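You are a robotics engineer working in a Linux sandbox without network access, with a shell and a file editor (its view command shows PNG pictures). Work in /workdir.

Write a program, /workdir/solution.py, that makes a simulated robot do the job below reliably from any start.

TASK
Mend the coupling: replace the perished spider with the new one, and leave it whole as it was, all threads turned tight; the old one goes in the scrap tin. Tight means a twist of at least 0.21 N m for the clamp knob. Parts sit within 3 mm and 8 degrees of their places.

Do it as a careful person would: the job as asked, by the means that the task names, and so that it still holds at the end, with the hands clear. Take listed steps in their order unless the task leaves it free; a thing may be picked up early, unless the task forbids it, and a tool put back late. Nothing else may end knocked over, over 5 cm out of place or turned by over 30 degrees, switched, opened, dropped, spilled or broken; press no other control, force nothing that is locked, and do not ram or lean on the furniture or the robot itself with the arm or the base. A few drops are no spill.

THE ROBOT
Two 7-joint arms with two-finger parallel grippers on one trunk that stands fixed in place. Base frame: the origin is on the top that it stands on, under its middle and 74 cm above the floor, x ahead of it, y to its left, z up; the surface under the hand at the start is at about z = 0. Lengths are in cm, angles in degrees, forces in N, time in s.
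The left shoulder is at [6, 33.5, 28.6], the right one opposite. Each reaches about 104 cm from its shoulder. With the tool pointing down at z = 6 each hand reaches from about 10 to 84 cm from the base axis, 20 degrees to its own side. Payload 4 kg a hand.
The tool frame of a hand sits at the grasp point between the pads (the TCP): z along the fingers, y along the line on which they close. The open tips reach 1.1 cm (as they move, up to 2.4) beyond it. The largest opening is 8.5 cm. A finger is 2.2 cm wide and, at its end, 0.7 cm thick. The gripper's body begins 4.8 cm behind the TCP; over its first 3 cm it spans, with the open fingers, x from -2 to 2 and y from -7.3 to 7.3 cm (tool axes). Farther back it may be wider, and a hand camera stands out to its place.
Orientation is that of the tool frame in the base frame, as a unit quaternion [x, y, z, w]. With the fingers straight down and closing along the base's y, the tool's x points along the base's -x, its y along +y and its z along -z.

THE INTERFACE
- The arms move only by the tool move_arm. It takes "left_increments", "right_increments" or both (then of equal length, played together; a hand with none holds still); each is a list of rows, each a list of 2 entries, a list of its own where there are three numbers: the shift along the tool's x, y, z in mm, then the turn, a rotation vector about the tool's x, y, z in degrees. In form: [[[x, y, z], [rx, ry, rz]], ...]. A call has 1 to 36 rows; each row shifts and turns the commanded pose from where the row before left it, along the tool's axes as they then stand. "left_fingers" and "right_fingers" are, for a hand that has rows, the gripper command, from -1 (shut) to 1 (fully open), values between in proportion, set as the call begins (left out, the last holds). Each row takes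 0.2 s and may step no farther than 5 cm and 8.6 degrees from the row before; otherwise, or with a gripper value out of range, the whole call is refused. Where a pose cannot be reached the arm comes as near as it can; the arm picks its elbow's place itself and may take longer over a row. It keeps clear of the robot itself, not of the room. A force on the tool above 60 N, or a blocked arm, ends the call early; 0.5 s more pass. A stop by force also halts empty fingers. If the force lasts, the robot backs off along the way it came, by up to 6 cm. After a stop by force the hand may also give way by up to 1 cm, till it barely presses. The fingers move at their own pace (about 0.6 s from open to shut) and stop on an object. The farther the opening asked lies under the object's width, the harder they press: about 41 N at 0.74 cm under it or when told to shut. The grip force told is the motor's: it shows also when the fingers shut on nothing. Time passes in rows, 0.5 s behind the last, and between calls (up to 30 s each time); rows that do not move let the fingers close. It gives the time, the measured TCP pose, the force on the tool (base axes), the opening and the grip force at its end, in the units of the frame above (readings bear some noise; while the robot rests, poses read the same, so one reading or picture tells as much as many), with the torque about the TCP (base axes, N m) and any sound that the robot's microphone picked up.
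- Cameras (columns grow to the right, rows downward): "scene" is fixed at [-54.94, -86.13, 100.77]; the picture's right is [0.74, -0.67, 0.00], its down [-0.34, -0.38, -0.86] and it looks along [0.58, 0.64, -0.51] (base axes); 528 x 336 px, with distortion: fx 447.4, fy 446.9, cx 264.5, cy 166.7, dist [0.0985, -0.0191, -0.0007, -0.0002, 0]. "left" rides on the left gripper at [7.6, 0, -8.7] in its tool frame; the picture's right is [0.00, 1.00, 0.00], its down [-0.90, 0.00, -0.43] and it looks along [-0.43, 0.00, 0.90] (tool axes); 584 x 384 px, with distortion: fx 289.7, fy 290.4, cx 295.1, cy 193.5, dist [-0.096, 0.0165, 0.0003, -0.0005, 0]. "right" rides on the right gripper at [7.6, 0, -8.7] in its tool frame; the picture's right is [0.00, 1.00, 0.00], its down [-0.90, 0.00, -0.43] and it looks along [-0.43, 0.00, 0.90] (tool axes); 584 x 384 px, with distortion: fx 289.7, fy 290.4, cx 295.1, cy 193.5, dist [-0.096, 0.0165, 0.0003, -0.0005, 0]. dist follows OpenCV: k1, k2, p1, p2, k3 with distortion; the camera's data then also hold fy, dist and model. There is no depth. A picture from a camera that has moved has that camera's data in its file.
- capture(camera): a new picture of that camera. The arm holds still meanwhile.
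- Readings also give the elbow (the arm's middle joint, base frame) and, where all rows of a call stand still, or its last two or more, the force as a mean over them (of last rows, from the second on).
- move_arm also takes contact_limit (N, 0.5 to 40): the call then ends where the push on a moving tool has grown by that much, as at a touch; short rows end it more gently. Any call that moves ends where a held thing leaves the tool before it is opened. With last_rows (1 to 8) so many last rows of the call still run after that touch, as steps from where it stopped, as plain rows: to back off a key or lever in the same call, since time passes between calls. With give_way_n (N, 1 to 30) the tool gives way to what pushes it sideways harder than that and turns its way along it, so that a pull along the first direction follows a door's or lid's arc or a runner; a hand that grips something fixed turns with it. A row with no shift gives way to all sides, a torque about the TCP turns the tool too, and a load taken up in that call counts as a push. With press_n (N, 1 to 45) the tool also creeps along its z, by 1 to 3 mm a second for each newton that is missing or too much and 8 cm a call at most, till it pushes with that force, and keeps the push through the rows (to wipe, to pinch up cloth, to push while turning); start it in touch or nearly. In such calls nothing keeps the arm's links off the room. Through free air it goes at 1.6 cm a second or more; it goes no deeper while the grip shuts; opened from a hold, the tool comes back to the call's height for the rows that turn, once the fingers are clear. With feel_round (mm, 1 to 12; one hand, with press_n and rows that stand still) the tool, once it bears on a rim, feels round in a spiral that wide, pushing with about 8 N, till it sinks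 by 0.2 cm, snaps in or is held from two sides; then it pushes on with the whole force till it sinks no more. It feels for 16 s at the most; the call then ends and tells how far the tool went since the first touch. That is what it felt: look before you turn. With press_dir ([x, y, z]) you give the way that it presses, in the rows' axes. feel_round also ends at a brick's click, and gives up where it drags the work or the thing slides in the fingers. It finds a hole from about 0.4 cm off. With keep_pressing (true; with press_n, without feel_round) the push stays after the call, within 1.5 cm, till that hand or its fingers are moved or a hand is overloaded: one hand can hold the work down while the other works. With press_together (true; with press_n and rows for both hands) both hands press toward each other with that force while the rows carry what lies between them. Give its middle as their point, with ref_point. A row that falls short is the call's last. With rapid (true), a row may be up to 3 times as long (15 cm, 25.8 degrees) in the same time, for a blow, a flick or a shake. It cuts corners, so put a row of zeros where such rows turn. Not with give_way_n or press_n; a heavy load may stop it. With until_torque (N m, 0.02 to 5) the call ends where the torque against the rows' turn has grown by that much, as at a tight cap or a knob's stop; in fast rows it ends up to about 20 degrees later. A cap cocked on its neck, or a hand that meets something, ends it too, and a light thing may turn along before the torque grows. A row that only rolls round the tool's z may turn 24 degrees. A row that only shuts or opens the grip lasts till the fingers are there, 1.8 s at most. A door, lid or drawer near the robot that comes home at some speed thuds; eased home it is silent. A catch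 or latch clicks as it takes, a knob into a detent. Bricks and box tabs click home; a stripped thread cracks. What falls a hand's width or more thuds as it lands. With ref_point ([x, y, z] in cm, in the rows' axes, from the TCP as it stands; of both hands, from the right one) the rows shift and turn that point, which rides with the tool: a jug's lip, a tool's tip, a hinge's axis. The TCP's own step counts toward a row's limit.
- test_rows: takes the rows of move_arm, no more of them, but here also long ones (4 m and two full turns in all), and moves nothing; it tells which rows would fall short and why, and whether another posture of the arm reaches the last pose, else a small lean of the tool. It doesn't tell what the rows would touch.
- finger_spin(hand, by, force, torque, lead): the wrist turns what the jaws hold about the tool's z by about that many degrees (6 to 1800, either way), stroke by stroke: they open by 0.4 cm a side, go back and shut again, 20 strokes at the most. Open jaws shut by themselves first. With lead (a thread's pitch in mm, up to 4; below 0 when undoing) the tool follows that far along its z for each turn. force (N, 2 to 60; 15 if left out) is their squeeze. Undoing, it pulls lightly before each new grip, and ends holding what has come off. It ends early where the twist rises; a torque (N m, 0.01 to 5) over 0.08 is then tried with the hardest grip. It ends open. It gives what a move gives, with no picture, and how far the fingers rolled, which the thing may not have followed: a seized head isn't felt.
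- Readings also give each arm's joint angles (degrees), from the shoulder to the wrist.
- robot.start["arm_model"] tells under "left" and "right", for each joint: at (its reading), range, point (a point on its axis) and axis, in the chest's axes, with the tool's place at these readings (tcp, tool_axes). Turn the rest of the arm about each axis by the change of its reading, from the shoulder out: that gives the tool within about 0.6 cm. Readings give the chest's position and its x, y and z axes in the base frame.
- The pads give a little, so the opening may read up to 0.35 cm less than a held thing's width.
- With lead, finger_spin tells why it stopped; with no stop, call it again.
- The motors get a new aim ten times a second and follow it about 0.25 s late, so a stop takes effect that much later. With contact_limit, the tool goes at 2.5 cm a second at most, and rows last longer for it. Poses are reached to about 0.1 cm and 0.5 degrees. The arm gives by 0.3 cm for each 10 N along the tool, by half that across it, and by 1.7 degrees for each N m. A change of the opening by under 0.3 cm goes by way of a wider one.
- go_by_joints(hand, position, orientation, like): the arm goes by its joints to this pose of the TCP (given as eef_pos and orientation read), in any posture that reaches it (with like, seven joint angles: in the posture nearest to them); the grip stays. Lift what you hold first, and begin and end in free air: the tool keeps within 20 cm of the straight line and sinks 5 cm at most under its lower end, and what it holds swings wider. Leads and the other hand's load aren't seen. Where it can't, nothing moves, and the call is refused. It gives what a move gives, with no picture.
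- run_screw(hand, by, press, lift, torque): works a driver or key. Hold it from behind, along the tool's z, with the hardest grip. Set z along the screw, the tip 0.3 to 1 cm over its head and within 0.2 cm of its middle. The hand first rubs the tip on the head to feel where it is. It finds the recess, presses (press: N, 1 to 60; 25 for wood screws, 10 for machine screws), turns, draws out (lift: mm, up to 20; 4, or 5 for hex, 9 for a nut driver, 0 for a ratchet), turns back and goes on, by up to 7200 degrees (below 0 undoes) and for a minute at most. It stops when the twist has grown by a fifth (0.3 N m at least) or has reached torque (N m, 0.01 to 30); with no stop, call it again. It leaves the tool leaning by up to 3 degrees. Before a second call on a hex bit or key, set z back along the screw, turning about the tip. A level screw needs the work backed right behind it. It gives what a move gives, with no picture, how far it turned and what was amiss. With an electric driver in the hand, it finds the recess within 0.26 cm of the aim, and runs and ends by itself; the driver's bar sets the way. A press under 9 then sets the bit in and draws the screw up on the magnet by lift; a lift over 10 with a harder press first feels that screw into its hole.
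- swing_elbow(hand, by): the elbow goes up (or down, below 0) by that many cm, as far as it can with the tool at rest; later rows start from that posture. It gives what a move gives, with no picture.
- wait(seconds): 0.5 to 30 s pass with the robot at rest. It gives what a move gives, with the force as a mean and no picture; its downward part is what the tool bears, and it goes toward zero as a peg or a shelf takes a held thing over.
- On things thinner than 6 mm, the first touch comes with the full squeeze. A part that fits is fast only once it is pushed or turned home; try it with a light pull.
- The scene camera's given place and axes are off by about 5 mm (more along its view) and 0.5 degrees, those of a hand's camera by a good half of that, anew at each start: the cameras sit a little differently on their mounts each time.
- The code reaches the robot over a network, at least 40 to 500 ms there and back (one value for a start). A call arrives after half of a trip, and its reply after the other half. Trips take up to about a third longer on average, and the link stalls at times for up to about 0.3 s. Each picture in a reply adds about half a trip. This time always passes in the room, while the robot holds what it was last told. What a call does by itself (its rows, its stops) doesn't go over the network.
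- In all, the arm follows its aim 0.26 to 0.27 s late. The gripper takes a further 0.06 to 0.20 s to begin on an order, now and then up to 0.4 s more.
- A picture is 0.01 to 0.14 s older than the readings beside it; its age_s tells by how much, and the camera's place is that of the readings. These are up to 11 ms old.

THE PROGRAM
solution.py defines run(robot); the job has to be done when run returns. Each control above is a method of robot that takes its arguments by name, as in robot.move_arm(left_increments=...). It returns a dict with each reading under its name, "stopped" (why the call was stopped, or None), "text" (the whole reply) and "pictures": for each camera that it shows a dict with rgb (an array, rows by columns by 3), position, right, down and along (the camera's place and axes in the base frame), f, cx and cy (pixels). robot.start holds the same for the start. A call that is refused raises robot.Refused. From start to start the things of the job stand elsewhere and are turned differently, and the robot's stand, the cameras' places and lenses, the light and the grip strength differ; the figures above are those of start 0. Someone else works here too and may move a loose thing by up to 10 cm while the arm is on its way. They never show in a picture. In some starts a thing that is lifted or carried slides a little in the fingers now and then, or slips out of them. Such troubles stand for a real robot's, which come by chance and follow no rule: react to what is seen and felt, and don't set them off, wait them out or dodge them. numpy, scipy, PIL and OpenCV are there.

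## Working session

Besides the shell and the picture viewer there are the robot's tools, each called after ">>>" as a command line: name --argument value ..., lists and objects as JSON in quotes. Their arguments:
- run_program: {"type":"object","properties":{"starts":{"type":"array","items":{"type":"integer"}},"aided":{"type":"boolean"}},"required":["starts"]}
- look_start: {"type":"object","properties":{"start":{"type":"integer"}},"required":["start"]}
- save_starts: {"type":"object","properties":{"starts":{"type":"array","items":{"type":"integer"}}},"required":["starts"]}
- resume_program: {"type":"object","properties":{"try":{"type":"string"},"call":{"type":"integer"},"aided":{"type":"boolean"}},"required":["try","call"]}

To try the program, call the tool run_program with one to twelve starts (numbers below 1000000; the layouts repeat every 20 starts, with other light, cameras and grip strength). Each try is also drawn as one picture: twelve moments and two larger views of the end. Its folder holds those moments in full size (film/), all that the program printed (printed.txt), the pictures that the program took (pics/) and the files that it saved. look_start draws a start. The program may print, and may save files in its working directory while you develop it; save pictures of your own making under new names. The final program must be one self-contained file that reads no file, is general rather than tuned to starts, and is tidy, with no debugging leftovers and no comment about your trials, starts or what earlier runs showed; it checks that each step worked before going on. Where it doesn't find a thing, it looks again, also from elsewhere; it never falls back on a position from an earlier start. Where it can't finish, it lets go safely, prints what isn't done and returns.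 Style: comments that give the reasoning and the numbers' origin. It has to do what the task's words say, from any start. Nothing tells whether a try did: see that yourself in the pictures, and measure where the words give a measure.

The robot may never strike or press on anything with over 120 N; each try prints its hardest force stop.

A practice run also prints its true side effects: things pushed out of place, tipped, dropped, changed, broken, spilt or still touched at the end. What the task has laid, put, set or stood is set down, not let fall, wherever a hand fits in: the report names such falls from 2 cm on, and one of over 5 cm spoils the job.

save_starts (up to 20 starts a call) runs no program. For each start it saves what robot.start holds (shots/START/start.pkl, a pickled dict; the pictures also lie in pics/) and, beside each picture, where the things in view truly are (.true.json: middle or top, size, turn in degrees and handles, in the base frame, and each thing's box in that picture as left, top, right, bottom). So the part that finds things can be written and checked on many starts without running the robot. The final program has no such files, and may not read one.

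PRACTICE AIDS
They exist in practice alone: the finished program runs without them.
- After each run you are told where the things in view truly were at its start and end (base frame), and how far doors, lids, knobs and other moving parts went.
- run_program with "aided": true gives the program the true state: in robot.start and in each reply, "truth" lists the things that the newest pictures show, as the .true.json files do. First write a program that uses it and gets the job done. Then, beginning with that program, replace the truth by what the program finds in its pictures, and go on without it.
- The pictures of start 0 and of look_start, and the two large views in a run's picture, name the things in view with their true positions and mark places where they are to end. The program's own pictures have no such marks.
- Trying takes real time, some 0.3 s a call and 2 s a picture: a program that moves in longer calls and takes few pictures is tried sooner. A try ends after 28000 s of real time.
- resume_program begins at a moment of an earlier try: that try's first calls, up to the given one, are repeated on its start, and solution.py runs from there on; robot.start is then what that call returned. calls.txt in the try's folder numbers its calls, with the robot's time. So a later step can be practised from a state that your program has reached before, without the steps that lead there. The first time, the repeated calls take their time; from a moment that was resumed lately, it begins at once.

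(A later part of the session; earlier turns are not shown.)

```bash
cd /workdir; cat src/a_base.py src/f_hand.py src/g_bench.py
```

```text
import itertools
import math
from contextlib import suppress
from dataclasses import dataclass
from functools import cached_property, lru_cache
from typing import Callable

import cv2
import numpy as np
from scipy.optimize import least_squares
from scipy.spatial.transform import Rotation

# ---------------------------------------------------------------- geometry
# Lengths are in cm and angles in degrees. A pose is a 4 x 4 matrix in the base frame.

UP = np.array([0.0, 0.0, 1.0])


def frame(place=(0, 0, 0), axes=np.eye(3)):
    pose = np.eye(4)
    pose[:3, :3], pose[:3, 3] = axes, place
    return pose


def turn(order, *angles):
    """Turns about the moving axes named in order ('Z', 'ZYX', ...), as a matrix."""
    return Rotation.from_euler(order, angles if len(angles) > 1 else angles[0], degrees=True).as_matrix()


def apply(pose, points):
    return np.asarray(points, float) @ pose[:3, :3].T + pose[:3, 3]


def inverse(pose):
    return frame(-pose[:3, :3].T @ pose[:3, 3], pose[:3, :3].T)


def at(xy, z):
    return np.array([xy[0], xy[1], z], float)


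def shifted(pose, by):
    return frame(pose[:3, 3] + by, pose[:3, :3])


def nudged(pose, step):
    """The pose shifted by step[:3] and turned about its own origin by the rotation vector step[3:]."""
    return frame(pose[:3, 3] + step[:3], Rotation.from_rotvec(np.radians(step[3:6])).as_matrix() @ pose[:3, :3])


def unit(v):
    return v / (np.linalg.norm(v, axis=-1, keepdims=True) + 1e-12)


def wrap(angle, period=360.0):
    return (angle + period / 2) % period - period / 2


def bearing(v):
    return math.degrees(math.atan2(v[1], v[0]))


def heading(angle):
    return np.array([math.cos(math.radians(angle)), math.sin(math.radians(angle)), 0.0])


def apart(a, b):
    """Distance on the table's plane."""
    return math.hypot(a[0] - b[0], a[1] - b[1])


def angle_between(a, b):
    return math.degrees(math.acos(np.clip(unit(a) @ unit(b), -1, 1)))


def tilt(pose):
    return angle_between(pose[:3, 2], UP)


def ramp(x, low, high):
    return np.clip((x - low) / (high - low), 0, 1)



# ---------------------------------------------------------------- the hand

class Setback(Exception):
    """A step went wrong in a way that another try may mend."""


STILL = [[0.0, 0.0, 0.0], [0.0, 0.0, 0.0]]
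WIDEST = 8.52
SPARE = 1.4  # how much wider than a part the fingers stand as they pass it
HALF_TURN = frame(axes=turn("Z", 180))


def down(yaw):
    """The tool pointing straight down, with its camera on the side opposite to the heading yaw."""
    return turn("Z", yaw) @ np.diag([-1.0, 1.0, -1.0])


def lean_and_yaw(pose):
    """The tool's orientation as a lean (a level rotation vector, in degrees) applied to down(yaw)."""
    lean = unit(np.cross(-UP, pose[:3, 2])) * angle_between(-UP, pose[:3, 2])
    return lean, bearing(-Rotation.from_rotvec(-np.radians(lean)).apply(pose[:3, 0]))


def difference(start, goal):
    """The step by which nudged() takes start to goal."""
    return np.r_[goal[:3, 3] - start[:3, 3], np.degrees(Rotation.from_matrix(goal[:3, :3] @ start[:3, :3].T).as_rotvec())]


def near(a, b, distance, angle):
    step = difference(a, b)
    return np.linalg.norm(step[:3]) < distance and np.linalg.norm(step[3:]) < angle


def way(start, goal, sweep=None, stride=4.0):
    """The poses of a straight move in rows that the robot takes (under 5 cm and 8.6 degrees), gentle at
    both ends. sweep is the change of yaw, where it is not to be the shortest."""
    (lean, yaw), (last_lean, last_yaw) = lean_and_yaw(start), lean_and_yaw(goal)
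    sweep = wrap(last_yaw - yaw) if sweep is None else sweep
    shift = goal[:3, 3] - start[:3, 3]
    count = math.ceil(max(np.linalg.norm(shift) / stride, (abs(sweep) + np.linalg.norm(last_lean - lean)) / 7.5))
    shares = np.cumsum([0.5] + [1] * (count - 1) + [0.5, 0.2] if count > 1 else [1])
    return [frame(start[:3, 3] + s * shift,
                  Rotation.from_rotvec(np.radians(lean + s * (last_lean - lean))).as_matrix() @ down(yaw + s * sweep))
            for s in shares / shares[-1]]


@lru_cache
def hand_balls(opening):
    """The hand as balls (x, y, z, radius) in the tool's frame: pads, links, body, wrist and camera."""
    tip, inner = fingertip(opening), opening / 2
    finger = [(x, inner + y, tip - 0.1, 0.1) for x in (-1, 0, 1) for y in (0.1, 0.6)]
    finger += [(x, inner + r, tip - back, r) for x in (-0.6, 0.6) for back, r in ((0.9, 0.45), (1.9, 0.55), (2.9, 0.7))]
    finger += [(x, inner + 1.7, tip - back, 1.1) for x in (-0.8, 0.8) for back in (4.7, 6.2)]
    finger += [(0, y, -6.8, 2.0) for y in (1.2, inner + 1.1)]
    rest = [(0, 0, -11, 4.2), (0, 0, -16, 5), (0, 0, -23, 5.5), (0, 0, -31, 6.5), (7.8, 0, -9.6, 2.8), (4.5, 0, -11, 2.5)]
    return np.array([(x, side * y, z, r) for x, y, z, r in finger for side in (-1, 1)] + rest)


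class Hand:
    """One arm with its gripper and camera. Each move is reckoned from the measured pose."""

    def __init__(self, robot, side):
        self.robot, self.side, self.outward = robot, side, 1 if side == "left" else -1
        start, picture = robot.start, robot.start["pictures"][side]
        chest = frame(start["chest position"], np.transpose(start["chest axes"]))
        self.shoulder = apply(chest, start["arm_model"][side]["point"][1])
        self.load = None  # the part between the fingers
        self.note(start)
        axes = Rotation.from_matrix(np.transpose([picture[name] for name in ("right", "down", "along")]))
        self.mount = inverse(self.tool) @ frame(picture["position"], axes.as_matrix())
        self.balance = 1.0

    def note(self, reply):
        def reading(name):
            return reply[f"{self.side}_{name}"]

        self.tool = frame(reading("eef_pos"), Rotation.from_quat(reading("orientation")).as_matrix())
        self.opening, self.torque, self.last_joint = reading("gripper_width"), reading("ft_torque"), reading("joint angles")[6]

    def look(self):
        picture = self.robot.capture(camera=self.side)["pictures"][self.side]
        return View(picture, self.tool, self.mount, self.opening, self.balance)

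    def azimuth(self, pose):
        """The way from the shoulder to the wrist's middle, which is 31 cm behind the TCP."""
        return bearing(apply(pose, (0, 0, -31)) - self.shoulder)

    def twist(self, pose):
        """About how far the last joint is turned from the middle of its range of 350 degrees."""
        return wrap(lean_and_yaw(pose)[1] + 180 - self.azimuth(pose))

    def upright(self, place, twist=0.0):
        return frame(place, down(bearing(np.subtract(place, self.shoulder)) - 180 + twist))

    def sweep_to(self, goal):
        """The change of yaw that takes the tool to the goal without passing the last joint's end."""
        wound = -self.outward * self.last_joint
        wound += wrap(self.twist(self.tool) - wound)
        return wrap(self.azimuth(goal) - self.azimuth(self.tool)) + self.twist(goal) - wound

    def may_reach(self, pose):
        """A quick first test: by the arm model, the wrist gets 24.3 to 73.4 cm from the shoulder."""
        return 25.5 < np.linalg.norm(apply(pose, (0, 0, -31)) - self.shoulder) < 72 and abs(self.twist(pose)) < 125

    def rows(self, start, poses):
        steps = [inverse(a) @ b for a, b in zip([start] + poses, poses)]
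        return [[(10 * s[:3, 3]).tolist(), np.degrees(Rotation.from_matrix(s[:3, :3]).as_rotvec()).tolist()] for s in steps]

    def reaches(self, poses):
        some = poses[::-math.ceil(len(poses) / 36)][::-1]
        return "every row is in reach" in self.robot.test_rows(**{f"{self.side}_increments": self.rows(self.tool, some)})["text"]

    def raise_elbow(self):
        """Turns of the wrist take the elbow round with them, towards the trunk or the room; this undoes that."""
        self.note(self.robot.swing_elbow(hand=self.side, by=30))

    def play(self, rows, **options):
        """Runs the rows and returns why they were stopped, if they were."""
        reply = self.robot.move_arm(**{f"{self.side}_increments": rows}, **options)
        self.note(reply)
        # The fingers are told to close 0.8 under a part's width; with the part they stay within 0.35 of it.
        if self.load and (self.opening < 2 * self.load.size - 0.55 or "left the tool" in (reply["stopped"] or "")):
            lost, self.load = self.load, None
            raise Setback(f"the {lost.name} has left the fingers")
        return reply["stopped"]

    def follow(self, poses, **options):
        """As play, for poses. An arm that cannot reach falls short without a stop, so the arrival is checked."""
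        rows = self.rows(self.tool, poses)
        for first in range(0, len(rows), 36):
            if stopped := self.play(rows[first:first + 36], **options):
                return stopped
        return None if near(self.tool, poses[-1], 1.0, 4.0) else "the arm fell short"

    def go(self, poses):
        if stopped := self.follow(poses):
            raise Setback(f"a move through free air failed: {stopped}")

    def settle(self, place):
        """The joints' play leaves the tool up to 0.2 cm beside a place; a few damped shifts take most of that out."""
        for _ in range(3):
            if apart(self.tool[:3, 3], place) > 0.07:
                self.go([shifted(self.tool, 0.6 * at(place - self.tool[:3, 3], 0))])

    def feel(self, rise, force):
        """Goes straight up or down in short rows; True if a push of that force ended the move."""
        goal = shifted(self.tool, UP * rise)
        return bool(self.follow(way(self.tool, goal, stride=max(0.1, abs(rise) / 20)), contact_limit=force))

    def fingers(self, opening):
        self.play([STILL], **{f"{self.side}_fingers": min(2 * opening / WIDEST - 1, 1.0)})

    def grip(self, part):
        """0.8 cm under the width gives the whole squeeze."""
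        self.fingers(2 * part.size - 0.8)
        if abs(self.opening - 2 * part.size) > 0.5:
            self.release()
            raise Setback(f"the fingers did not close on the {part.name}")
        self.load = part

    def release(self):
        self.load = None
        self.fingers(self.opening + SPARE)

    def roll(self, angle, pitch=0.0, **options):
        """Turns about the tool's own axis, clockwise from above, following a thread of that pitch."""
        count = math.ceil(abs(angle) / 24)
        return self.play([[[0.0, 0.0, 10 * pitch * angle / 360 / count], [0.0, 0.0, angle / count]]] * count, **options)


# ---------------------------------------------------------------- what stands on the bench

SHAFT_TIP = BOARD + 12.8
JAW_ROOTS = BOARD + 7.8  # the face of the lower hub, on which the spider lies
JAW_TOPS = JAW_ROOTS + 1.4


def block(pose, half_x, half_y, corner, top):
    """An upright prism with round corners that stands on the table; with no half sizes, a cylinder."""
    return (*pose[:2, 3], *unit(pose[:2, 0] + 1e-9), half_x, half_y, corner, top)


def clearance(blocks, pose, balls):
    """The least gap between the blocks and the balls that ride with the pose."""
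    x, y, cos, sin, half_x, half_y, corner, top = blocks.T
    px, py, pz = apply(pose, balls[:, :3]).T[:, :, None]
    along, across = np.abs((px - x) * cos + (py - y) * sin) - half_x, np.abs((py - y) * cos - (px - x) * sin) - half_y

    def outside(a, b):
        return np.hypot(np.maximum(a, 0), np.maximum(b, 0)) + np.minimum(np.maximum(a, b), 0)

    return (outside(outside(along, across) - corner, pz - top) - balls[:, 3:]).min()


class Bench:
    """Where things were last seen. The board is a fixture round the pump; its sizes are from plan views."""

    def __init__(self, pump, shoulders):
        self.pump, self.shoulders = pump, shoulders
        self.things = {part: self.seat(part) for part in (KNOB, HUB, OLD)}
        self.astray = set()  # things that were not found again there; the place is shunned till they are found
        self.felt = []  # blocks for whatever was met where the board should have been bare

    @property
    def shaft(self):
        return self.pump[:3, 3]

    def seat(self, part, spin=0.0):
        return self.pump @ frame(UP * part.seat, turn("Z", spin))

    def on_shaft(self, pose):
        return apart(pose[:3, 3], self.shaft) < 1.0 and pose[2, 3] > JAW_ROOTS

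    def in_tin(self, place):
        return TIN in self.things and all(np.abs(apply(inverse(self.things[TIN]), place)[:2]) < (4.7, 5.7))

    def within(self, place, margin):
        """Whether the place is over the board or no farther than margin from it."""
        return all(np.abs(apply(inverse(self.pump), place)[:2]) < np.add((15.5, 36), margin))

    def floor(self, place):
        return BOARD + 0.4 if self.in_tin(place) else BOARD if self.within(place, 0) else 0.0

    def floors(self):
        blocks = [block(self.pump, 200, 200, 0, 0), block(self.pump, 15.5, 36, 0, BOARD)]
        return np.array(blocks + [block(self.things[TIN], 4.7, 5.7, 0, BOARD + 0.4)] if TIN in self.things else blocks)

    def obstacles(self, but=None):
        def fixed(x, y, half_x, half_y, corner, height):
            return block(self.pump @ frame((x, y, 0)), half_x, half_y, corner, BOARD + height)

        blocks = [fixed(0, 0, 4.2, 5.7, 0.8, 1.5), fixed(0, 0, 6.2, 4.8, 0, 1.2), fixed(0, 0, 3.1, 7.6, 0, 1.2),  # foot, cleats
                  fixed(0, 0, 0, 5.4, 1.5, 4.2), fixed(0, 0, 0, 0, 4.3, 5.2),  # ports, casing
                  fixed(0, 0, 0, 0, 2.2, JAW_TOPS - BOARD), fixed(0, 0, 0, 0, 0.4, SHAFT_TIP - BOARD),
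                  fixed(-2, -18.5, 3, 1.7, 0, 1.2)]  # the two rails
        # Behind the board is where the leaflet and the other belongings stand; the leaflet leans back.
        blocks += [fixed(front + 30, 0, 30, 100, 0, height) for front, height in ((17, 8), (20, 17), (23, 27))]
        blocks += [block(frame(shoulder), 0, 0, 6.5, shoulder[2] + 6) for shoulder in self.shoulders]
        for part, pose in self.things.items():
            if part is TIN:
                blocks += [block(pose @ frame((x, y, 0)), 0 if x else 4.8, 0 if y else 5.8, 0.25, BOARD + 2.8)
                           for x, y in ((4.85, 0), (-4.85, 0), (0, 5.85), (0, -5.85))]
            elif part is not but:
                radius = part.size if abs(pose[2, 2]) > 0.95 else part.shape.radius
                blocks.append(block(frame(pose[:3, 3]), 0, 0, radius, part.shape.top(pose)))
        return np.array(blocks + self.felt)

    def candidates(self, part, views):
        """(place, height of its support) where the views suggest the part, best first: on the bench, or
        somewhere on the stack."""
        found = [(merit, place, self.floor(place)) for merit, place in blobs(views, part, BOARD + 1.5)
                 if self.within(place, (7, 20))]
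        on_stack = [(merit, place, max(JAW_ROOTS, place[2] - part.shape.top(frame())))
                    for level in np.arange(JAW_ROOTS + 0.7, SHAFT_TIP + 3, 1.2) if part is not TIN
                    for merit, place in blobs(views, part, level) if apart(place, self.shaft) < 3.5]
        found += sorted(on_stack, key=lambda f: -f[0])[:2]
        return [(place, support) for _, place, support in sorted(found, key=lambda f: -f[0])]

    def free_spots(self, hand):
        """(cost, place) of the roomiest places on the board that the hand reaches pointing straight down."""
        obstacles, spots = self.obstacles(), []
        for x, y in itertools.product(range(-10, 11, 2), range(-30, 31, 2)):
            place = apply(self.pump, (x, y, 0))
            room = clearance(obstacles, frame(place), np.array([[0, 0, 0.5, 0]]))
            if room > 4.5 and 28 < apart(place, hand.shoulder) < 55 and not self.in_tin(place):
                spots.append((3 * max(9 - room, 0) + 0.1 * apart(place, self.shaft), place))
        best = []
        for cost, place in sorted(spots, key=lambda s: s[0]):
            if all(apart(place, other) > 5 for _, other in best):
                best.append((cost, place))
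        return best[:6]


# ---------------------------------------------------------------- ways to take a part and to lay it down
# The tool may pitch about the line on which the fingers close: 40 degrees with the camera going down,
# 58 with it going up; beyond that, camera or body would come near the board. The difference between
# the pitch at taking and at laying down turns a fallen part upright, a quarter turn at a time.

PITCHES = range(-40, 57, 8)


def pitch_cost(pitch):
    if not -41 < pitch < 58:
        return math.inf
    return 0.15 * abs(pitch) + 25 * (pitch / (58 if pitch > 0 else 40)) ** 2


def slant_in_hand(part, axis):
    """The pitch at which the tool holds the part upright; axis is the part's, in the tool's frame."""
    return wrap(math.degrees(math.atan2(axis[0], -axis[2])), 180 if part.legged else 360)


def room_cost(obstacles, tool, part):
    """What it costs to come near things with the fingers closed on the part and open round it."""
    gap = min(clearance(obstacles, tool, hand_balls(2 * part.size + more)) for more in (0, SPARE))
    return 15 * max(1.2 - gap, 0) if gap > 0.1 else math.inf


def grasps(bench, part, pose):
    """(cost, tool pose) for each way to take the part; the cost counts how upright it can then be laid."""
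    axis, obstacles, floors = pose[:3, 2], bench.obstacles(but=part), bench.floors()
    level = unit(np.cross(axis, UP)) if abs(axis[2]) < 0.999 and not part.legged else pose[:3, 0]
    reach = fingertip(2 * part.size) - part.bite
    for angle in range(0, 360, 60 if part.legged else 15):
        closing = Rotation.from_rotvec(math.radians(angle) * axis).apply(level)
        ahead = unit(closing * closing[2] - UP)
        for pitch in PITCHES if abs(closing[2]) < 0.55 else ():
            axes = np.transpose([np.cross(closing, ahead), closing, ahead]) @ turn("Y", pitch)
            tool = frame(apply(pose, UP * part.pinch) - reach * axes[:, 2], axes)
            # A pitched pad comes down corner first, so it is held that much higher.
            higher = max(0.25 - clearance(floors, tool, hand_balls(2 * part.size)), 0)
            if higher < 0.3 + 1.1 * abs(axes[2, 0]):
                tool = shifted(tool, UP * higher)
                slant = slant_in_hand(part, axis @ axes)
                then = min([rest + pitch_cost(wrap(slant - side * rest)) for rest in part.rests for side in (-1, 1)] + [300])
                yield pitch_cost(pitch) + then + 40 * abs(closing[2]) + room_cost(obstacles, tool, part), tool


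def placings(bench, part, grip, spots):
    """(cost, tool pose) for each way to lay the part down at one of the spots; grip is its pose in the hand."""
    obstacles = bench.obstacles()
    axis = -grip[:3, 2] if part.legged and grip[2, 2] > 0 else grip[:3, 2]
    closing = unit((0, 1, 0) - axis * axis[1])
    held = np.transpose([np.cross(closing, axis), closing, axis])  # the part's axis and the closing line, in the tool
    for slant, yaw in itertools.product({side * rest for rest in part.rests for side in (-1, 1)}, range(0, 360, 15)):
        axes = turn("ZY", yaw, slant) @ held.T
        pitch = math.degrees(math.atan2(axes[2, 0], -axes[2, 2]))
        for cost, place in spots if pitch_cost(pitch) < math.inf else ():
            tool = part.shape.resting(place, axes @ grip[:3, :3], bench.floor(place)) @ inverse(grip)
            yield cost + abs(slant) + pitch_cost(pitch) + room_cost(obstacles, tool, part), tool
```

```bash
cd /workdir; cat src/b_view.py src/c_pump.py src/e_parts.py
```

```text
# ---------------------------------------------------------------- pictures

class View:
    """A picture of a hand camera, with the pose of the tool that carried it."""

    def __init__(self, picture, tool, mount, opening, balance):
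        self.rgb = (picture["rgb"] * balance).astype(np.float32)
        self.focal = np.array([picture["f"], picture.get("fy", picture["f"])])
        self.centre = np.array([picture["cx"], picture["cy"]])
        self.dist = np.array(picture.get("dist", np.zeros(5)), float)
        self.tool, self.camera, self.opening = tool, tool @ mount, opening
        self.layers = {}

    def project(self, points, camera=None):
        camera = self.camera if camera is None else camera
        q = (points - camera[:3, 3]) @ camera[:3, :3]
        depth = np.maximum(q[..., 2], 0.5)
        x, y = q[..., 0] / depth, q[..., 1] / depth
        k1, k2, p1, p2, k3 = self.dist
        r2 = np.minimum(x * x + y * y, 3.0)  # past the picture's corners the lens model would fold back
        g = 1 + r2 * (k1 + r2 * (k2 + r2 * k3))
        return self.centre + self.focal * np.stack([x * g + 2 * p1 * x * y + p2 * (r2 + 2 * x * x),
                                                    y * g + p1 * (r2 + 2 * y * y) + 2 * p2 * x * y], -1)

    def pixels_per_cm(self, point):
        return self.focal[0] / max((point - self.camera[:3, 3]) @ self.camera[:3, 2], 1.0)

    @staticmethod
    def sample(image, uv, how=cv2.INTER_LINEAR):
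        """The image's values at a 2-D array of pixel places; zero outside."""
        uv = np.clip(uv, -50, 2000).astype(np.float32)
        return cv2.remap(image, uv[..., 0], uv[..., 1], how)

    def plan(self, image, middle, half, step):
        """The image laid out on the level plane through middle; also each cell's place in the base frame."""
        ticks = np.arange(-round(half / step), round(half / step) + 1) * step
        grid = middle + np.stack(np.broadcast_arrays(ticks[None, :], ticks[:, None], 0.0), -1)
        return self.sample(image, self.project(grid)), grid

    @cached_property
    def open_sight(self):
        """1 where the picture shows the room, 0 where the hand's own fingers hide it."""
        mask = np.ones(self.rgb.shape[:2], np.float32)
        inner, tip = self.opening / 2, fingertip(self.opening)
        for side in (-1, 1):
            # The pad (2.2 wide, 3.8 long), then the links that run from its back to the palm.
            for corners in ([(inner, tip), (inner + 0.8, tip), (inner, tip - 3.8), (inner + 1.5, tip - 3.8)],
                            [(inner + 0.2, tip - 3.6), (inner + 2.6, tip - 3.6), (0.9, -5.5), (5.5, -5.5)]):
                half = 1.15 if corners[0][1] == tip else 1.9
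                solid = apply(self.tool, [(x, side * y, z) for x in (-half, half) for y, z in corners])
                cv2.fillConvexPoly(mask, cv2.convexHull(self.project(solid).round().astype(np.int32)), 0)
        mask[:2], mask[-2:], mask[:, :2], mask[:, -2:] = 0, 0, 0, 0
        return mask

    def sees(self, points):
        return self.sample(self.open_sight, self.project(np.atleast_2d(points))[None])[0] > 0.99

    @cached_property
    def smooth(self):
        return cv2.GaussianBlur(self.rgb, (0, 0), 0.7)

    def layer(self, measure):
        """A measure of the whole picture, worked out once."""
        if measure not in self.layers:
            self.layers[measure] = measure(self).astype(np.float32)
        return self.layers[measure]


def fingertip(opening):
    """How far the tips reach beyond the TCP: 1.1 when open, 2.4 when shut, on links 5.7 long."""
    return 1.1 + 5.715 * (math.sqrt(1 - (min(opening, 8.5) / 11.43 - 0.099) ** 2) - 0.764)



# Colours, each as a likeness from 0 to 1. Once a camera is balanced on the board's wood, red / green and
# blue / green are: wood 1.16 and 0.73, steel 1 and 1, table 0.94 and 0.93, perished rubber 1.14 and 0.96,
# new rubber 1.22 and 0.4, knob 2 and 0.96. Each ramp lies between a thing and what it must be told from.
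WOOD = np.array([174.0, 150.0, 109.0])


def greenness(view):
    r, g, b = cv2.split(view.smooth)
    return ramp((g - (r + b) / 2 - np.maximum(r - g, 0)) / (g + 15), 0.04, 0.16)


def redness(view):
    r, g, b = cv2.split(view.smooth)
    return ramp((r - 2 * g + b) / (r + 40), 0.1, 0.3)


def yellowness(view):
    _, g, b = cv2.split(view.smooth)
    return ramp((g - b) / (g + 15), 0.3, 0.48)


def greyness(view):
    r, g, b = cv2.split(cv2.GaussianBlur(view.rgb, (0, 0), 1.2))
    return ramp((r - b) / (r + 15), 0.25, 0.12) * ramp((g - (r + b) / 2) / (g + 15), 0.05, 0.025)


def brownness(view):
    r, g, b = cv2.split(view.smooth)
    dark = ramp(g / cv2.GaussianBlur(g, (0, 0), 30), 0.95, 0.7)
    return dark * ramp((g - b) / (g + 10), 0.17, 0.1) * ramp((r - g) / (r + 10), 0.02, 0.06) * (1 - view.layer(redness))

# ---------------------------------------------------------------- the pump, and the camera's place on the hand

# The pump's frame lies on the board, on the shaft's axis, with x along the short side of its foot.
BOLTS = np.array([[x, y, 1.35] for x in (-3.75, 3.75) for y in (-5.25, 5.25)])
BOARD = 1.4  # the board's thickness


def bolt_map(view, middle, half, step):
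    """Per cell of a plan: how much it looks like a steel bolt head, 1 cm across, on the green foot."""
    green, grid = view.plan(view.layer(greenness) * view.open_sight, middle, half, step)
    blue = view.plan(view.smooth[..., 2], middle, half, step)[0]
    radius = np.hypot(*np.mgrid[-1:1.001:step, -1:1.001:step])
    head, around = [(m / m.sum()).astype(np.float32) for m in (radius < 0.4, (radius > 0.7) & (radius < 1.0))]
    brighter = cv2.filter2D(blue, -1, head) / (cv2.filter2D(blue, -1, around) + 5)
    return np.maximum(cv2.filter2D(green, -1, around - head), 0) * ramp(brighter, 1.0, 1.5), blue, grid


def find_pump(view):
    """The pump's rough pose from the rectangle of its bolts with the red knob over it, or None.
    The pumps drawn on the leaflet have another size and no knob standing 13 cm above them."""
    step = 0.2
    heads, _, grid = bolt_map(view, at(view.tool[:3, 3], BOARD + BOLTS[0, 2]), 50, step)
    heads = cv2.dilate(heads, np.ones((3, 3)))
    knob = view.plan(cv2.dilate(view.layer(redness), np.ones((9, 9))), at(view.tool[:3, 3], BOARD + 14.2), 50, step)[0]
    best = 0.3, None
    for yaw in range(-90, 90, 3):
        four = np.sort([np.roll(heads, (-round(y / step), -round(x / step)), (0, 1))
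                        for x, y, _ in BOLTS @ turn("Z", yaw).T], axis=0)
        score = (0.7 * four[1] + 0.3 * four.mean(0)) * knob  # the stack may hide one bolt
        cell = np.unravel_index(score.argmax(), score.shape)
        if score[cell] > best[0]:
            best = score[cell], frame(at(grid[cell], BOARD), turn("Z", yaw))
    return best[1]


def white_balance(view, pump):
    """Gains that give the bare wood beside the pump its known hue; the brightness is left as it is."""
    spots = apply(pump, [(x, side * y, 0) for x in range(-12, 13, 2) for y in range(10, 30, 2) for side in (-1, 1)])
    gains = WOOD / np.median(view.sample(view.smooth, view.project(spots[view.sees(spots)])[None])[0], axis=0)
    return gains / gains[1]


def sight_bolts(view, pump, within):
    """(point in the pump's frame, pixel) for each bolt that is wholly seen near its expected place."""
    found, step = [], 0.05
    for bolt, place in zip(BOLTS, apply(pump, BOLTS)):
        heads, blue, grid = bolt_map(view, place, within + 1.1, step)
        heads[np.linalg.norm(grid - place, axis=-1) > within] = 0
        cell = np.unravel_index(heads.argmax(), heads.shape)
        if heads[cell] < 0.4:
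            continue
        middle = grid[cell]
        for _ in range(3):  # the middle of what is brighter than the paint around it
            off = np.linalg.norm(grid - middle, axis=-1)
            paint, steel = np.median(blue[(off > 0.75) & (off < 1.0)]), np.median(blue[off < 0.35])
            weight = ramp(blue, 0.75 * paint + 0.25 * steel, 0.35 * paint + 0.65 * steel + 1) * (off < 0.85)
            middle = np.tensordot(weight, grid, 2) / (weight.sum() + 1e-9)
        if 0.55 < weight.sum() * step ** 2 < 1.35:  # a whole head covers about 0.9 cm^2
            found.append((bolt, view.project(middle)))
    return found


def sight_knob(view, pump):
    """Likewise for the mouth of the knob's bore, which ties down the shaft's axis high above the bolts."""
    seat = pump @ frame(UP * KNOB.seat)
    guess = slide_to_edges(view, KNOB, [seat @ frame(axes=axes) for axes in list(attitudes(KNOB))[:6]], 1.5)[0]
    pose, borne_out = fit(KNOB, guess, [view], [1, 1, 0.3, 0.3, 0.3, 10])
    mouth = UP * KNOB.shape.top(frame())
    return [(UP * KNOB.seat + mouth, view.project(apply(pose, mouth)))] if borne_out > 0.5 else []


def adjust(sightings, pump, mount, sigma):
    """Bundle adjustment: the pump's pose and the camera's mount that best explain the sightings,
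    given as (view, point in the pump's frame, pixel). sigma: how far the pump's x, y and yaw and the mount's
    six freedoms may be off. Also returns the median miss in pixels."""

    def poses(x):
        return nudged(pump, np.r_[x[:2], 0, 0, 0, x[2]]), nudged(mount, x[3:])

    def misses(x):
        there, camera = poses(x * sigma)
        return np.concatenate([view.project(apply(there, point), view.tool @ camera) - pixel
                               for view, point, pixel in sightings])

    noise = 0.3  # pixels
    x = least_squares(lambda x: np.r_[misses(x) / noise, x], np.zeros(9), loss="soft_l1").x
    return *poses(x * sigma), float(np.median(np.abs(misses(x))))



# ---------------------------------------------------------------- the things of the job
# Their sizes were measured in the hand camera's pictures. Each has its origin at its middle and z along
# its bore; x points along a leg, a jaw or a lobe.

def spider_shape():
    leg = [(1.02, -0.42), (2.67, -0.42), (2.67, 0.42), (1.02, 0.42)]
    return Shape([(np.concatenate([turned(leg, a) for a in range(0, 360, 60)]), -0.65, 0.65)],
                 [(outline(0.5), 0.65, 1), (outline(0.5), -0.65, -1)])


def knob_shape():
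    head = outline(lambda a: 1.41 + 0.18 * np.cos(6 * a), 72)
    return Shape([(head, -0.18, 1.18), (outline(0.875), -1.2, -0.18)],
                 [(outline(0.41), 1.18, 1), (outline(0.41), -1.2, -1)])


def hub_shape():
    jaw = [(1.15, 0)] + [2.5 * heading(a)[:2] for a in np.linspace(-18, 18, 5)]
    pulley = [(outline(2.86), 1.9, 2.05), (outline(2.1), 0.8, 1.9), (outline(2.86), 0.62, 0.8)]
    return Shape(pulley + [(outline(2.5), -0.66, 0.62)] + [(turned(jaw, a), -1.95, -0.66) for a in (0, 120, 240)],
                 [(outline(0.45), 2.05, 1), (outline(0.45), -0.66, -1)])


def tin_shape():
    outer, inner = rounded_box(5.0, 6.0, 0.8), rounded_box(4.7, 5.7, 0.5)
    wall = np.concatenate([outer, outer[:1], inner[:1], inner[::-1]])
    return Shape([(outer, -1.4, -1.0), (wall, -1.0, 1.4)], [(rounded_box(4.5, 5.5, 0.5), -1.0, 1)], spacing=0.4)


@dataclass(eq=False)
class Part:
    name: str
    shape: Shape
    colour: Callable
    period: int  # it looks the same after a turn by this angle
    size: float  # its radius, as seen from above
    sure: float  # a score that other things do not reach, while the part itself gets about 0.2 more
    rests: tuple = (0,)  # slants of its axis at which it can be laid down
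    pinch: float = 0.0  # the point on its axis that the pads close on
    bite: float = 0.3  # how far the fingertips reach past that point
    seat: float = 0.0  # the height of its middle over the board when it is on the pump
    bore: float = 0.0  # where on its axis the shaft enters it

    @property
    def legged(self):
        """A spider has no upper side, and is held by the tips of two legs."""
        return self.shape is SPIDER

    def normal(self, pose):
        return pose @ FLIP if self.legged and pose[2, 2] < 0 else pose


FLIP = frame(axes=turn("X", 180))
SPIDER = spider_shape()
KNOB = Part("clamp knob", knob_shape(), redness, 60, 1.5, 0.5, (0, 55, 90, 180), 0.5, 0.75, 13.2, -1.2)
HUB = Part("pulley hub", hub_shape(), greyness, 120, 2.85, 0.56, (0, 88, 100, 180), 1.0, 0.95, 9.95, -0.66)
NEW = Part("new spider", SPIDER, yellowness, 60, 2.65, 0.45, seat=8.5, bore=-0.65)
OLD = Part("perished spider", SPIDER, brownness, 60, 2.65, 0.45, seat=8.5, bore=-0.65)
TIN = Part("scrap tin", tin_shape(), greyness, 180, 6.0, 0.42)


def attitudes(part):
    """Orientations that cover, in steps of about 20 degrees, all the ways in which the part may lie."""
    for slant in range(0, 1 if part is TIN else 91 if part.legged else 181, 20):
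        for way in np.linspace(0, 360, max(1, round(18 * math.sin(math.radians(slant)))), endpoint=False):
            for spin in range(0, part.period, 20 if slant else 10):
                yield turn("ZYZ", way, slant, spin - way)


def blobs(views, part, height):
    """(merit, place) of each patch of the part's colour and size that all views put on this level."""
    middle, step = at(views[0].tool[:3, 3], height), part.size / 6
    radius = np.hypot(*np.mgrid[-10:11, -10:11]) / 6
    inside, around = [(m / m.sum()).astype(np.float32) for m in (radius < 0.8, (radius > 1.2) & (radius < 1.7))]
    plans = [view.plan(view.layer(part.colour) * view.open_sight, middle, 50, step) for view in views]
    merit = np.min([cv2.filter2D(likeness, -1, inside - 0.7 * around) for likeness, _ in plans], axis=0)
    peaks = np.argwhere((merit >= cv2.dilate(merit, np.ones((9, 9)))) & (merit > 0.15))
    return [(merit[i, j], plans[0][1][i, j]) for i, j in peaks]


def recognise(part, views, guesses, within):
    """The best of the guessed poses once they are slid and fitted to the pictures, and its score, 0 to 1.
    A guess rests on something, so a fit that sinks far under it counts for less."""
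    best = guesses[0], 0.0
    sigma = [1, 1, 0.02, 0.01, 0.01, 15] if part is TIN else [1, 1, 0.5, 10, 10, 15]  # the tin only ever stands flat
    for guess in guesses[:1] + [pose for view in views for pose in slide_to_edges(view, part, guesses, within)[:12]]:
        pose, borne_out = fit(part, guess, views, sigma)
        sunk = part.shape.bottom(guess) - part.shape.bottom(pose)
        score = math.sqrt(borne_out * np.mean([accounts_for(part, pose, view) for view in views])) * ramp(sunk, 3, 0.7)
        best = max(best, (pose, score), key=lambda found: found[1])
    return best


def recognise_near(part, views, pose):
    """As recognise, for a part that is thought to be at about this pose but may be turned or upside down."""
    guesses = [pose @ frame(axes=turn("Z", spin)) for spin in range(0, part.period, 10)]
    found = [recognise(part, views, guesses, 1.0)]
    if len(part.rests) > 1:
        found.append(recognise(part, views, [guess @ FLIP for guess in guesses], 1.0))
    return max(found, key=lambda f: f[1])
```

```bash
cd /workdir; cat src/d_shape.py; ls runs/018_start13 | head -20; ls runs/018_start13/film
```

```text
# ---------------------------------------------------------------- shapes, and fitting them to pictures

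def outline(radius, count=48):
    """A closed curve round the axis; radius is a number or a function of the angle in radians."""
    a = np.arange(count) * 2 * math.pi / count
    return (radius(a) if callable(radius) else np.full(count, radius))[:, None] * np.c_[np.cos(a), np.sin(a)]


def rounded_box(half_x, half_y, corner):
    quarter = [corner * heading(a)[:2] for a in range(0, 360, 15)] + [corner * heading(0)[:2]]
    return np.array([np.array(sign) * (half_x - corner, half_y - corner) + q
                     for k, sign in enumerate([(1, 1), (-1, 1), (-1, -1), (1, -1)]) for q in quarter[6 * k:6 * k + 7]])


def turned(points, angle):
    return np.array(points, float) @ turn("Z", angle)[:2, :2].T


class Shape:
    """A solid made of upright prisms, (outline, bottom, top), and the edges by which it is recognised.
    Marks are further lines drawn on it, (outline, height, +1 if on an upper face or -1 if on a lower one)."""
    CELL = 0.05

    def __init__(self, prisms, marks=(), spacing=0.16):
        self.rims = [np.array([[(*q, z) for q in line] for z in (low, high)]) for line, low, high in prisms]
        self.corners = np.concatenate([rims.reshape(-1, 3) for rims in self.rims])
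        self.radius, self.spacing = np.linalg.norm(self.corners, axis=1).max(), spacing
        self.origin = self.corners.min(0) - 3 * self.CELL
        self.solid = np.zeros(((self.corners.max(0) - self.origin) / self.CELL + 4).astype(int), bool)
        heights = self.origin[2] + self.CELL * np.arange(self.solid.shape[2])
        for line, low, high in prisms:
            face = np.zeros(self.solid.shape[:2], np.uint8)
            cv2.fillPoly(face, [((line - self.origin[:2])[:, ::-1] / self.CELL * 16).round().astype(np.int32)], 1, shift=4)
            self.solid |= (cv2.erode(face, np.ones((3, 3))) > 0)[:, :, None] & (heights >= low) & (heights <= high)
        edges = []  # point, direction, the normals of the two faces that meet there, and whether they meet sharply
        for line, low, high in prisms:
            for point, along, normal in self.walk(line, spacing):
                edges += [(at(point, low), along, normal, -UP, 1), (at(point, high), along, normal, UP, 1)]
            normals = np.cross(unit(np.c_[np.roll(line, -1, 0) - line, np.zeros(len(line))]), UP)
            for point, before, after in zip(line, np.roll(normals, 1, 0), normals):
                edges += [(at(point, z), UP, before, after, int(before @ after < 0.8))
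                          for z in np.arange(low + spacing / 2, high, spacing)]
        # Where prisms touch or overlap, their rims are no edges of the whole.
        edges = [e for e in edges if not self.contains(e[0] + 0.12 * np.array([e[2] - e[3], e[3] - e[2], e[2] + e[3]])).any()
                 or not e[4] and not self.contains(e[0] + 0.12 * e[2])]
        for line, z, side in marks:
            edges += [(at(point, z), along, side * UP, side * UP, 1) for point, along, _ in self.walk(line, spacing)]
        self.points, self.along, self.normal_a, self.normal_b, self.sharp = map(np.array, zip(*edges))

    @staticmethod
    def walk(line, spacing):
        """Evenly spaced points along a closed line that runs anticlockwise, with direction and outward normal."""
        sides = np.roll(line, -1, 0) - line
        lengths = np.linalg.norm(sides, axis=1)
        ends = np.cumsum(lengths)
        count = round(ends[-1] / spacing)
        for s in (np.arange(count) + 0.5) * ends[-1] / count:
            i = np.searchsorted(ends, s)
            along = at(sides[i] / lengths[i], 0)
            yield line[i] + along[:2] * (s - ends[i] + lengths[i]), along, np.cross(along, UP)

    def contains(self, points):
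        cell = np.clip(((points - self.origin) / self.CELL + 0.5).astype(int), 0, np.array(self.solid.shape) - 1)
        return self.solid[cell[..., 0], cell[..., 1], cell[..., 2]]

    def edges(self, pose, view, every=1):
        """The edge points that the view shows: their places in the shape's frame, their pixels, their
        normals in the picture, and whether they are on the silhouette."""
        to_eye = unit(apply(inverse(pose), view.camera[:3, 3]) - self.points)
        a, b = (self.normal_a * to_eye).sum(1), (self.normal_b * to_eye).sum(1)
        keep = np.flatnonzero(np.where(self.sharp, np.maximum(a, b) > 0.05, a * b < 0))[::every]
        start = self.points[keep] + 0.05 * unit(self.normal_a + self.normal_b)[keep]
        ray = to_eye[keep, None] * np.linspace(0.15, 2 * self.radius, 60)[:, None]
        seen = ~self.contains(start[:, None] + ray).any(1)
        keep, start, ray = keep[seen], start[seen], ray[seen]
        outer = ~self.contains(start[:, None] - ray).any(1) & ((a * b)[keep] < 0)
        points = self.points[keep]
        pixels = view.project(apply(pose, points))
        along = view.project(apply(pose, points + 0.02 * self.along[keep])) - pixels
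        shown = view.sample(view.open_sight, pixels[None])[0] > 0.99 if len(keep) else outer
        return points[shown], pixels[shown], (unit(along)[:, ::-1] * (1, -1))[shown], outer[shown]

    def silhouette(self, pose, view, corner, size):
        """The shape as a mask in a square cut from the picture."""
        mask = np.zeros((size, size), np.uint8)
        for rims in self.rims:
            low, high = ((view.project(apply(pose, rims)) - corner) * 16).round().astype(np.int32)
            for face in [low, high, *np.stack([low, high, np.roll(high, 1, 0), np.roll(low, 1, 0)], 1)]:
                cv2.fillPoly(mask, [face], 1, shift=4)
        return mask

    def bottom(self, pose):
        return (self.corners @ pose[2, :3]).min() + pose[2, 3]

    def top(self, pose):
        return (self.corners @ pose[2, :3]).max() + pose[2, 3]

    def resting(self, place, axes, support):
        """The pose in which the shape, turned so, rests at this place on a support of that height."""
        return frame(at(place, support - self.bottom(frame(axes=axes))), axes)


def edge_tensor(view):
    """Per pixel the products of the gradients, (xx, xy, yy), relative to the local brightness and summed
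    over the three colours and the two differences of hue, which shadows leave nearly alone."""
    light = cv2.GaussianBlur(view.rgb.mean(2), (0, 0), 4) + 25
    r, g, b = cv2.split(view.smooth)
    hues = [np.log((c + 15) / (g + 15)) for c in (r, b)]
    tensor = np.zeros_like(view.rgb)
    for layer, gain in [(c, 1 / light) for c in (r, g, b)] + [(hue, 1.0) for hue in hues]:
        gx, gy = (cv2.Scharr(layer, cv2.CV_32F, *order) / 32 * gain for order in ((1, 0), (0, 1)))
        tensor += cv2.merge([gx * gx, gx * gy, gy * gy])
    return tensor


FAINT, CLEAR = 0.012, 0.045  # edge strengths: the wood's grain stays about the first, true edges pass the second


def strength_across(tensor, nx, ny):
    """An edge's strength across the direction (nx, ny); edges that run another way count for little."""
    across = nx * nx * tensor[..., 0] + 2 * nx * ny * tensor[..., 1] + ny * ny * tensor[..., 2]
    return np.sqrt(np.maximum(across - 2 * (tensor[..., 0] + tensor[..., 2] - across), 0))


def nearest_edges(view, part, pose, reach):
    """For each edge point of the part, the best edge in the picture along its normal, within about reach pixels."""
    points, pixels, normals, outer = part.shape.edges(pose, view)
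    if len(points) < 10:
        return None
    steps = np.arange(-2 * reach - 0.5, 2 * reach + 0.51, 0.25)
    tensor = view.sample(view.layer(edge_tensor), pixels[:, None] + steps[:, None] * normals[:, None], cv2.INTER_CUBIC)
    strength = cv2.GaussianBlur(strength_across(tensor, normals[:, :1], normals[:, 1:]), (9, 1), 1.5)
    before, middle, after = strength[:, :-2], strength[:, 1:-1], strength[:, 2:]
    merit = np.sqrt(middle) * np.exp(-0.5 * (steps[1:-1] / reach) ** 2) * (middle >= before) * (middle > after)
    best = np.arange(len(points)), merit.argmax(1)
    bend = np.maximum(2 * middle[best] - before[best] - after[best], 1e-9)
    offset = steps[1:-1][best[1]] + 0.125 * np.clip((after[best] - before[best]) / bend, -1, 1)
    weight = ramp(middle[best], FAINT, CLEAR) * (merit[best] > 0)
    return points, normals, (pixels * normals).sum(1) + offset, weight, outer


def fit(part, pose, views, sigma, axes=np.eye(3)):
    """Moves the pose till the part's edges lie on those of the pictures; sigma says how far it may go along
    and about each of the axes. Returns the pose and the share of its edges that the pictures bear out."""
    freedoms = np.kron(np.eye(2), axes) * sigma
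    step = np.zeros(6)
    for reach in (4, 3, 2, 1.5, 1.2):
        matches = [(view, m) for view in views if (m := nearest_edges(view, part, nudged(pose, freedoms @ step), reach))]
        if not matches:
            return pose, 0.0
        weight = np.concatenate([m[3] for _, m in matches])

        def misses(x):
            there = nudged(pose, freedoms @ x)
            return np.concatenate([(view.project(apply(there, m[0])) * m[1]).sum(1) - m[2] for view, m in matches])

        miss = misses(step)
        slope = np.stack([misses(step + 0.01 * d) - miss for d in np.eye(6)], 1) / 0.01
        change = np.zeros(6)
        for _ in range(6):  # neighbouring points err alike, so each counts as if it were good to only a pixel
            w = weight / (1 + ((miss + slope @ change) / (0.4 * reach)) ** 2) ** 2
            change = np.linalg.solve(slope.T @ (w[:, None] * slope) + np.eye(6), -slope.T @ (w * miss) - step)
        step = step + change
    outer = np.concatenate([m[4] for _, m in matches])
    borne_out = weight * np.exp(-0.5 * misses(step) ** 2)
    return nudged(pose, freedoms @ step), float(np.average(borne_out, weights=np.where(outer, 1.0, 0.6)))


def cut_out(image, corner, size):
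    return cv2.warpAffine(image, np.c_[np.eye(2), -corner], (size, size))


def accounts_for(part, pose, view):
    """How well the pose accounts for its patch of the picture, 0 to 1: the silhouette has to cover the part's
    colour and no more, and the edges seen inside it have to be the part's own."""
    scale = view.pixels_per_cm(pose[:3, 3])
    size = 2 * math.ceil(1.6 * part.shape.radius * scale)
    corner = view.project(pose[:3, 3]).round() - size // 2
    body = part.shape.silhouette(pose, view, corner, size)
    outside = cv2.distanceTransform(1 - body, cv2.DIST_L2, 3)
    shown = cut_out(view.open_sight, corner, size)
    colour = cut_out(view.layer(part.colour), corner, size) * shown * (outside < 0.3 * part.size * scale)
    overlap = (colour * body).sum() / (np.maximum(colour, body * (0.3 + 0.7 * shown)).sum() + 1)
    tensor = cut_out(view.layer(edge_tensor), corner, size)
    edges = ramp(np.sqrt(tensor[..., 0] + tensor[..., 2]), 2 * FAINT, 2 * CLEAR) * shown * (outside < 2)
    own = np.zeros_like(body)
    for pixel, normal in zip(*part.shape.edges(pose, view)[1:3]):
        along = normal[::-1] * (1, -1) * part.shape.spacing * scale / 2
        cv2.line(own, *[((pixel - corner + d) * 16).round().astype(int) for d in (-along, along)], 1, 3, shift=4)
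    return float(overlap * (edges * own).sum() / (edges.sum() + 1))


def slide_to_edges(view, part, poses, within):
    """Slides each pose across the picture, by up to within cm, to where its edges agree best with the
    picture's. Returns them best first; they keep their heights."""
    middle = poses[0][:3, 3]
    scale = view.pixels_per_cm(middle)
    shrink = max(1, round(scale / 8))  # a step of about 1.3 mm is fine enough to start a fit
    span = math.ceil(within * scale / shrink)
    half = span + math.ceil(1.5 * (part.shape.radius + 1) * scale / shrink)
    corner = view.project(middle).round() - half * shrink
    size = (2 * half + 1) * shrink
    tensor = cut_out(view.layer(edge_tensor), corner, size)
    widen = np.ones((shrink + 1 | 1,) * 2)
    maps = [cv2.GaussianBlur(cv2.dilate(ramp(strength_across(tensor, *heading(a)[:2]), FAINT, 2 * CLEAR).astype(np.float32),
                                        widen)[::shrink, ::shrink], (3, 3), 0.8) for a in range(0, 180, 15)]
    results = []
    for pose in poses:
        _, pixels, normals, outer = part.shape.edges(pose, view, every=3)
        cells = np.clip(((pixels - corner) / shrink).round().astype(int) - span, 0, 2 * (half - span))
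        ways = (np.degrees(np.arctan2(normals[:, 1], normals[:, 0])) / 15).round().astype(int) % 12
        weights = np.where(outer, 1.0, 0.6)
        total = np.zeros((2 * span + 1,) * 2, np.float32)
        for (u, v), way, weight in zip(cells, ways, weights):
            total += weight * maps[way][v:v + 2 * span + 1, u:u + 2 * span + 1]
        _, score, _, where = cv2.minMaxLoc(total)
        place = pose[:3, 3]
        slope = (view.project(place + np.eye(3)[:2]) - view.project(place - np.eye(3)[:2])).T / 2
        shift = np.linalg.solve(slope, (np.array(where) - span) * shrink)
        results.append(((score - 0.25 * weights.sum()) / math.sqrt(weights.sum() + 3), shifted(pose, at(shift, 0))))
    return [pose for _, pose in sorted(results, key=lambda r: -r[0])]

calls.txt
film
film.png
log.txt
pics
printed.txt
solution.py
v001.pkl
v002.pkl
v003.pkl
v004.pkl
v005.pkl
v006.pkl
v007.pkl
v008.pkl
v009.pkl
v010.pkl
v011.pkl
v012.pkl
v013.pkl
00_0s.png
01_30s.png
02_58s.png
03_84s.png
04_108s.png
05_147s.png
06_182s.png
07_228s.png
08_287s.png
09_364s.png
10_450s.png
11_551s.png
```

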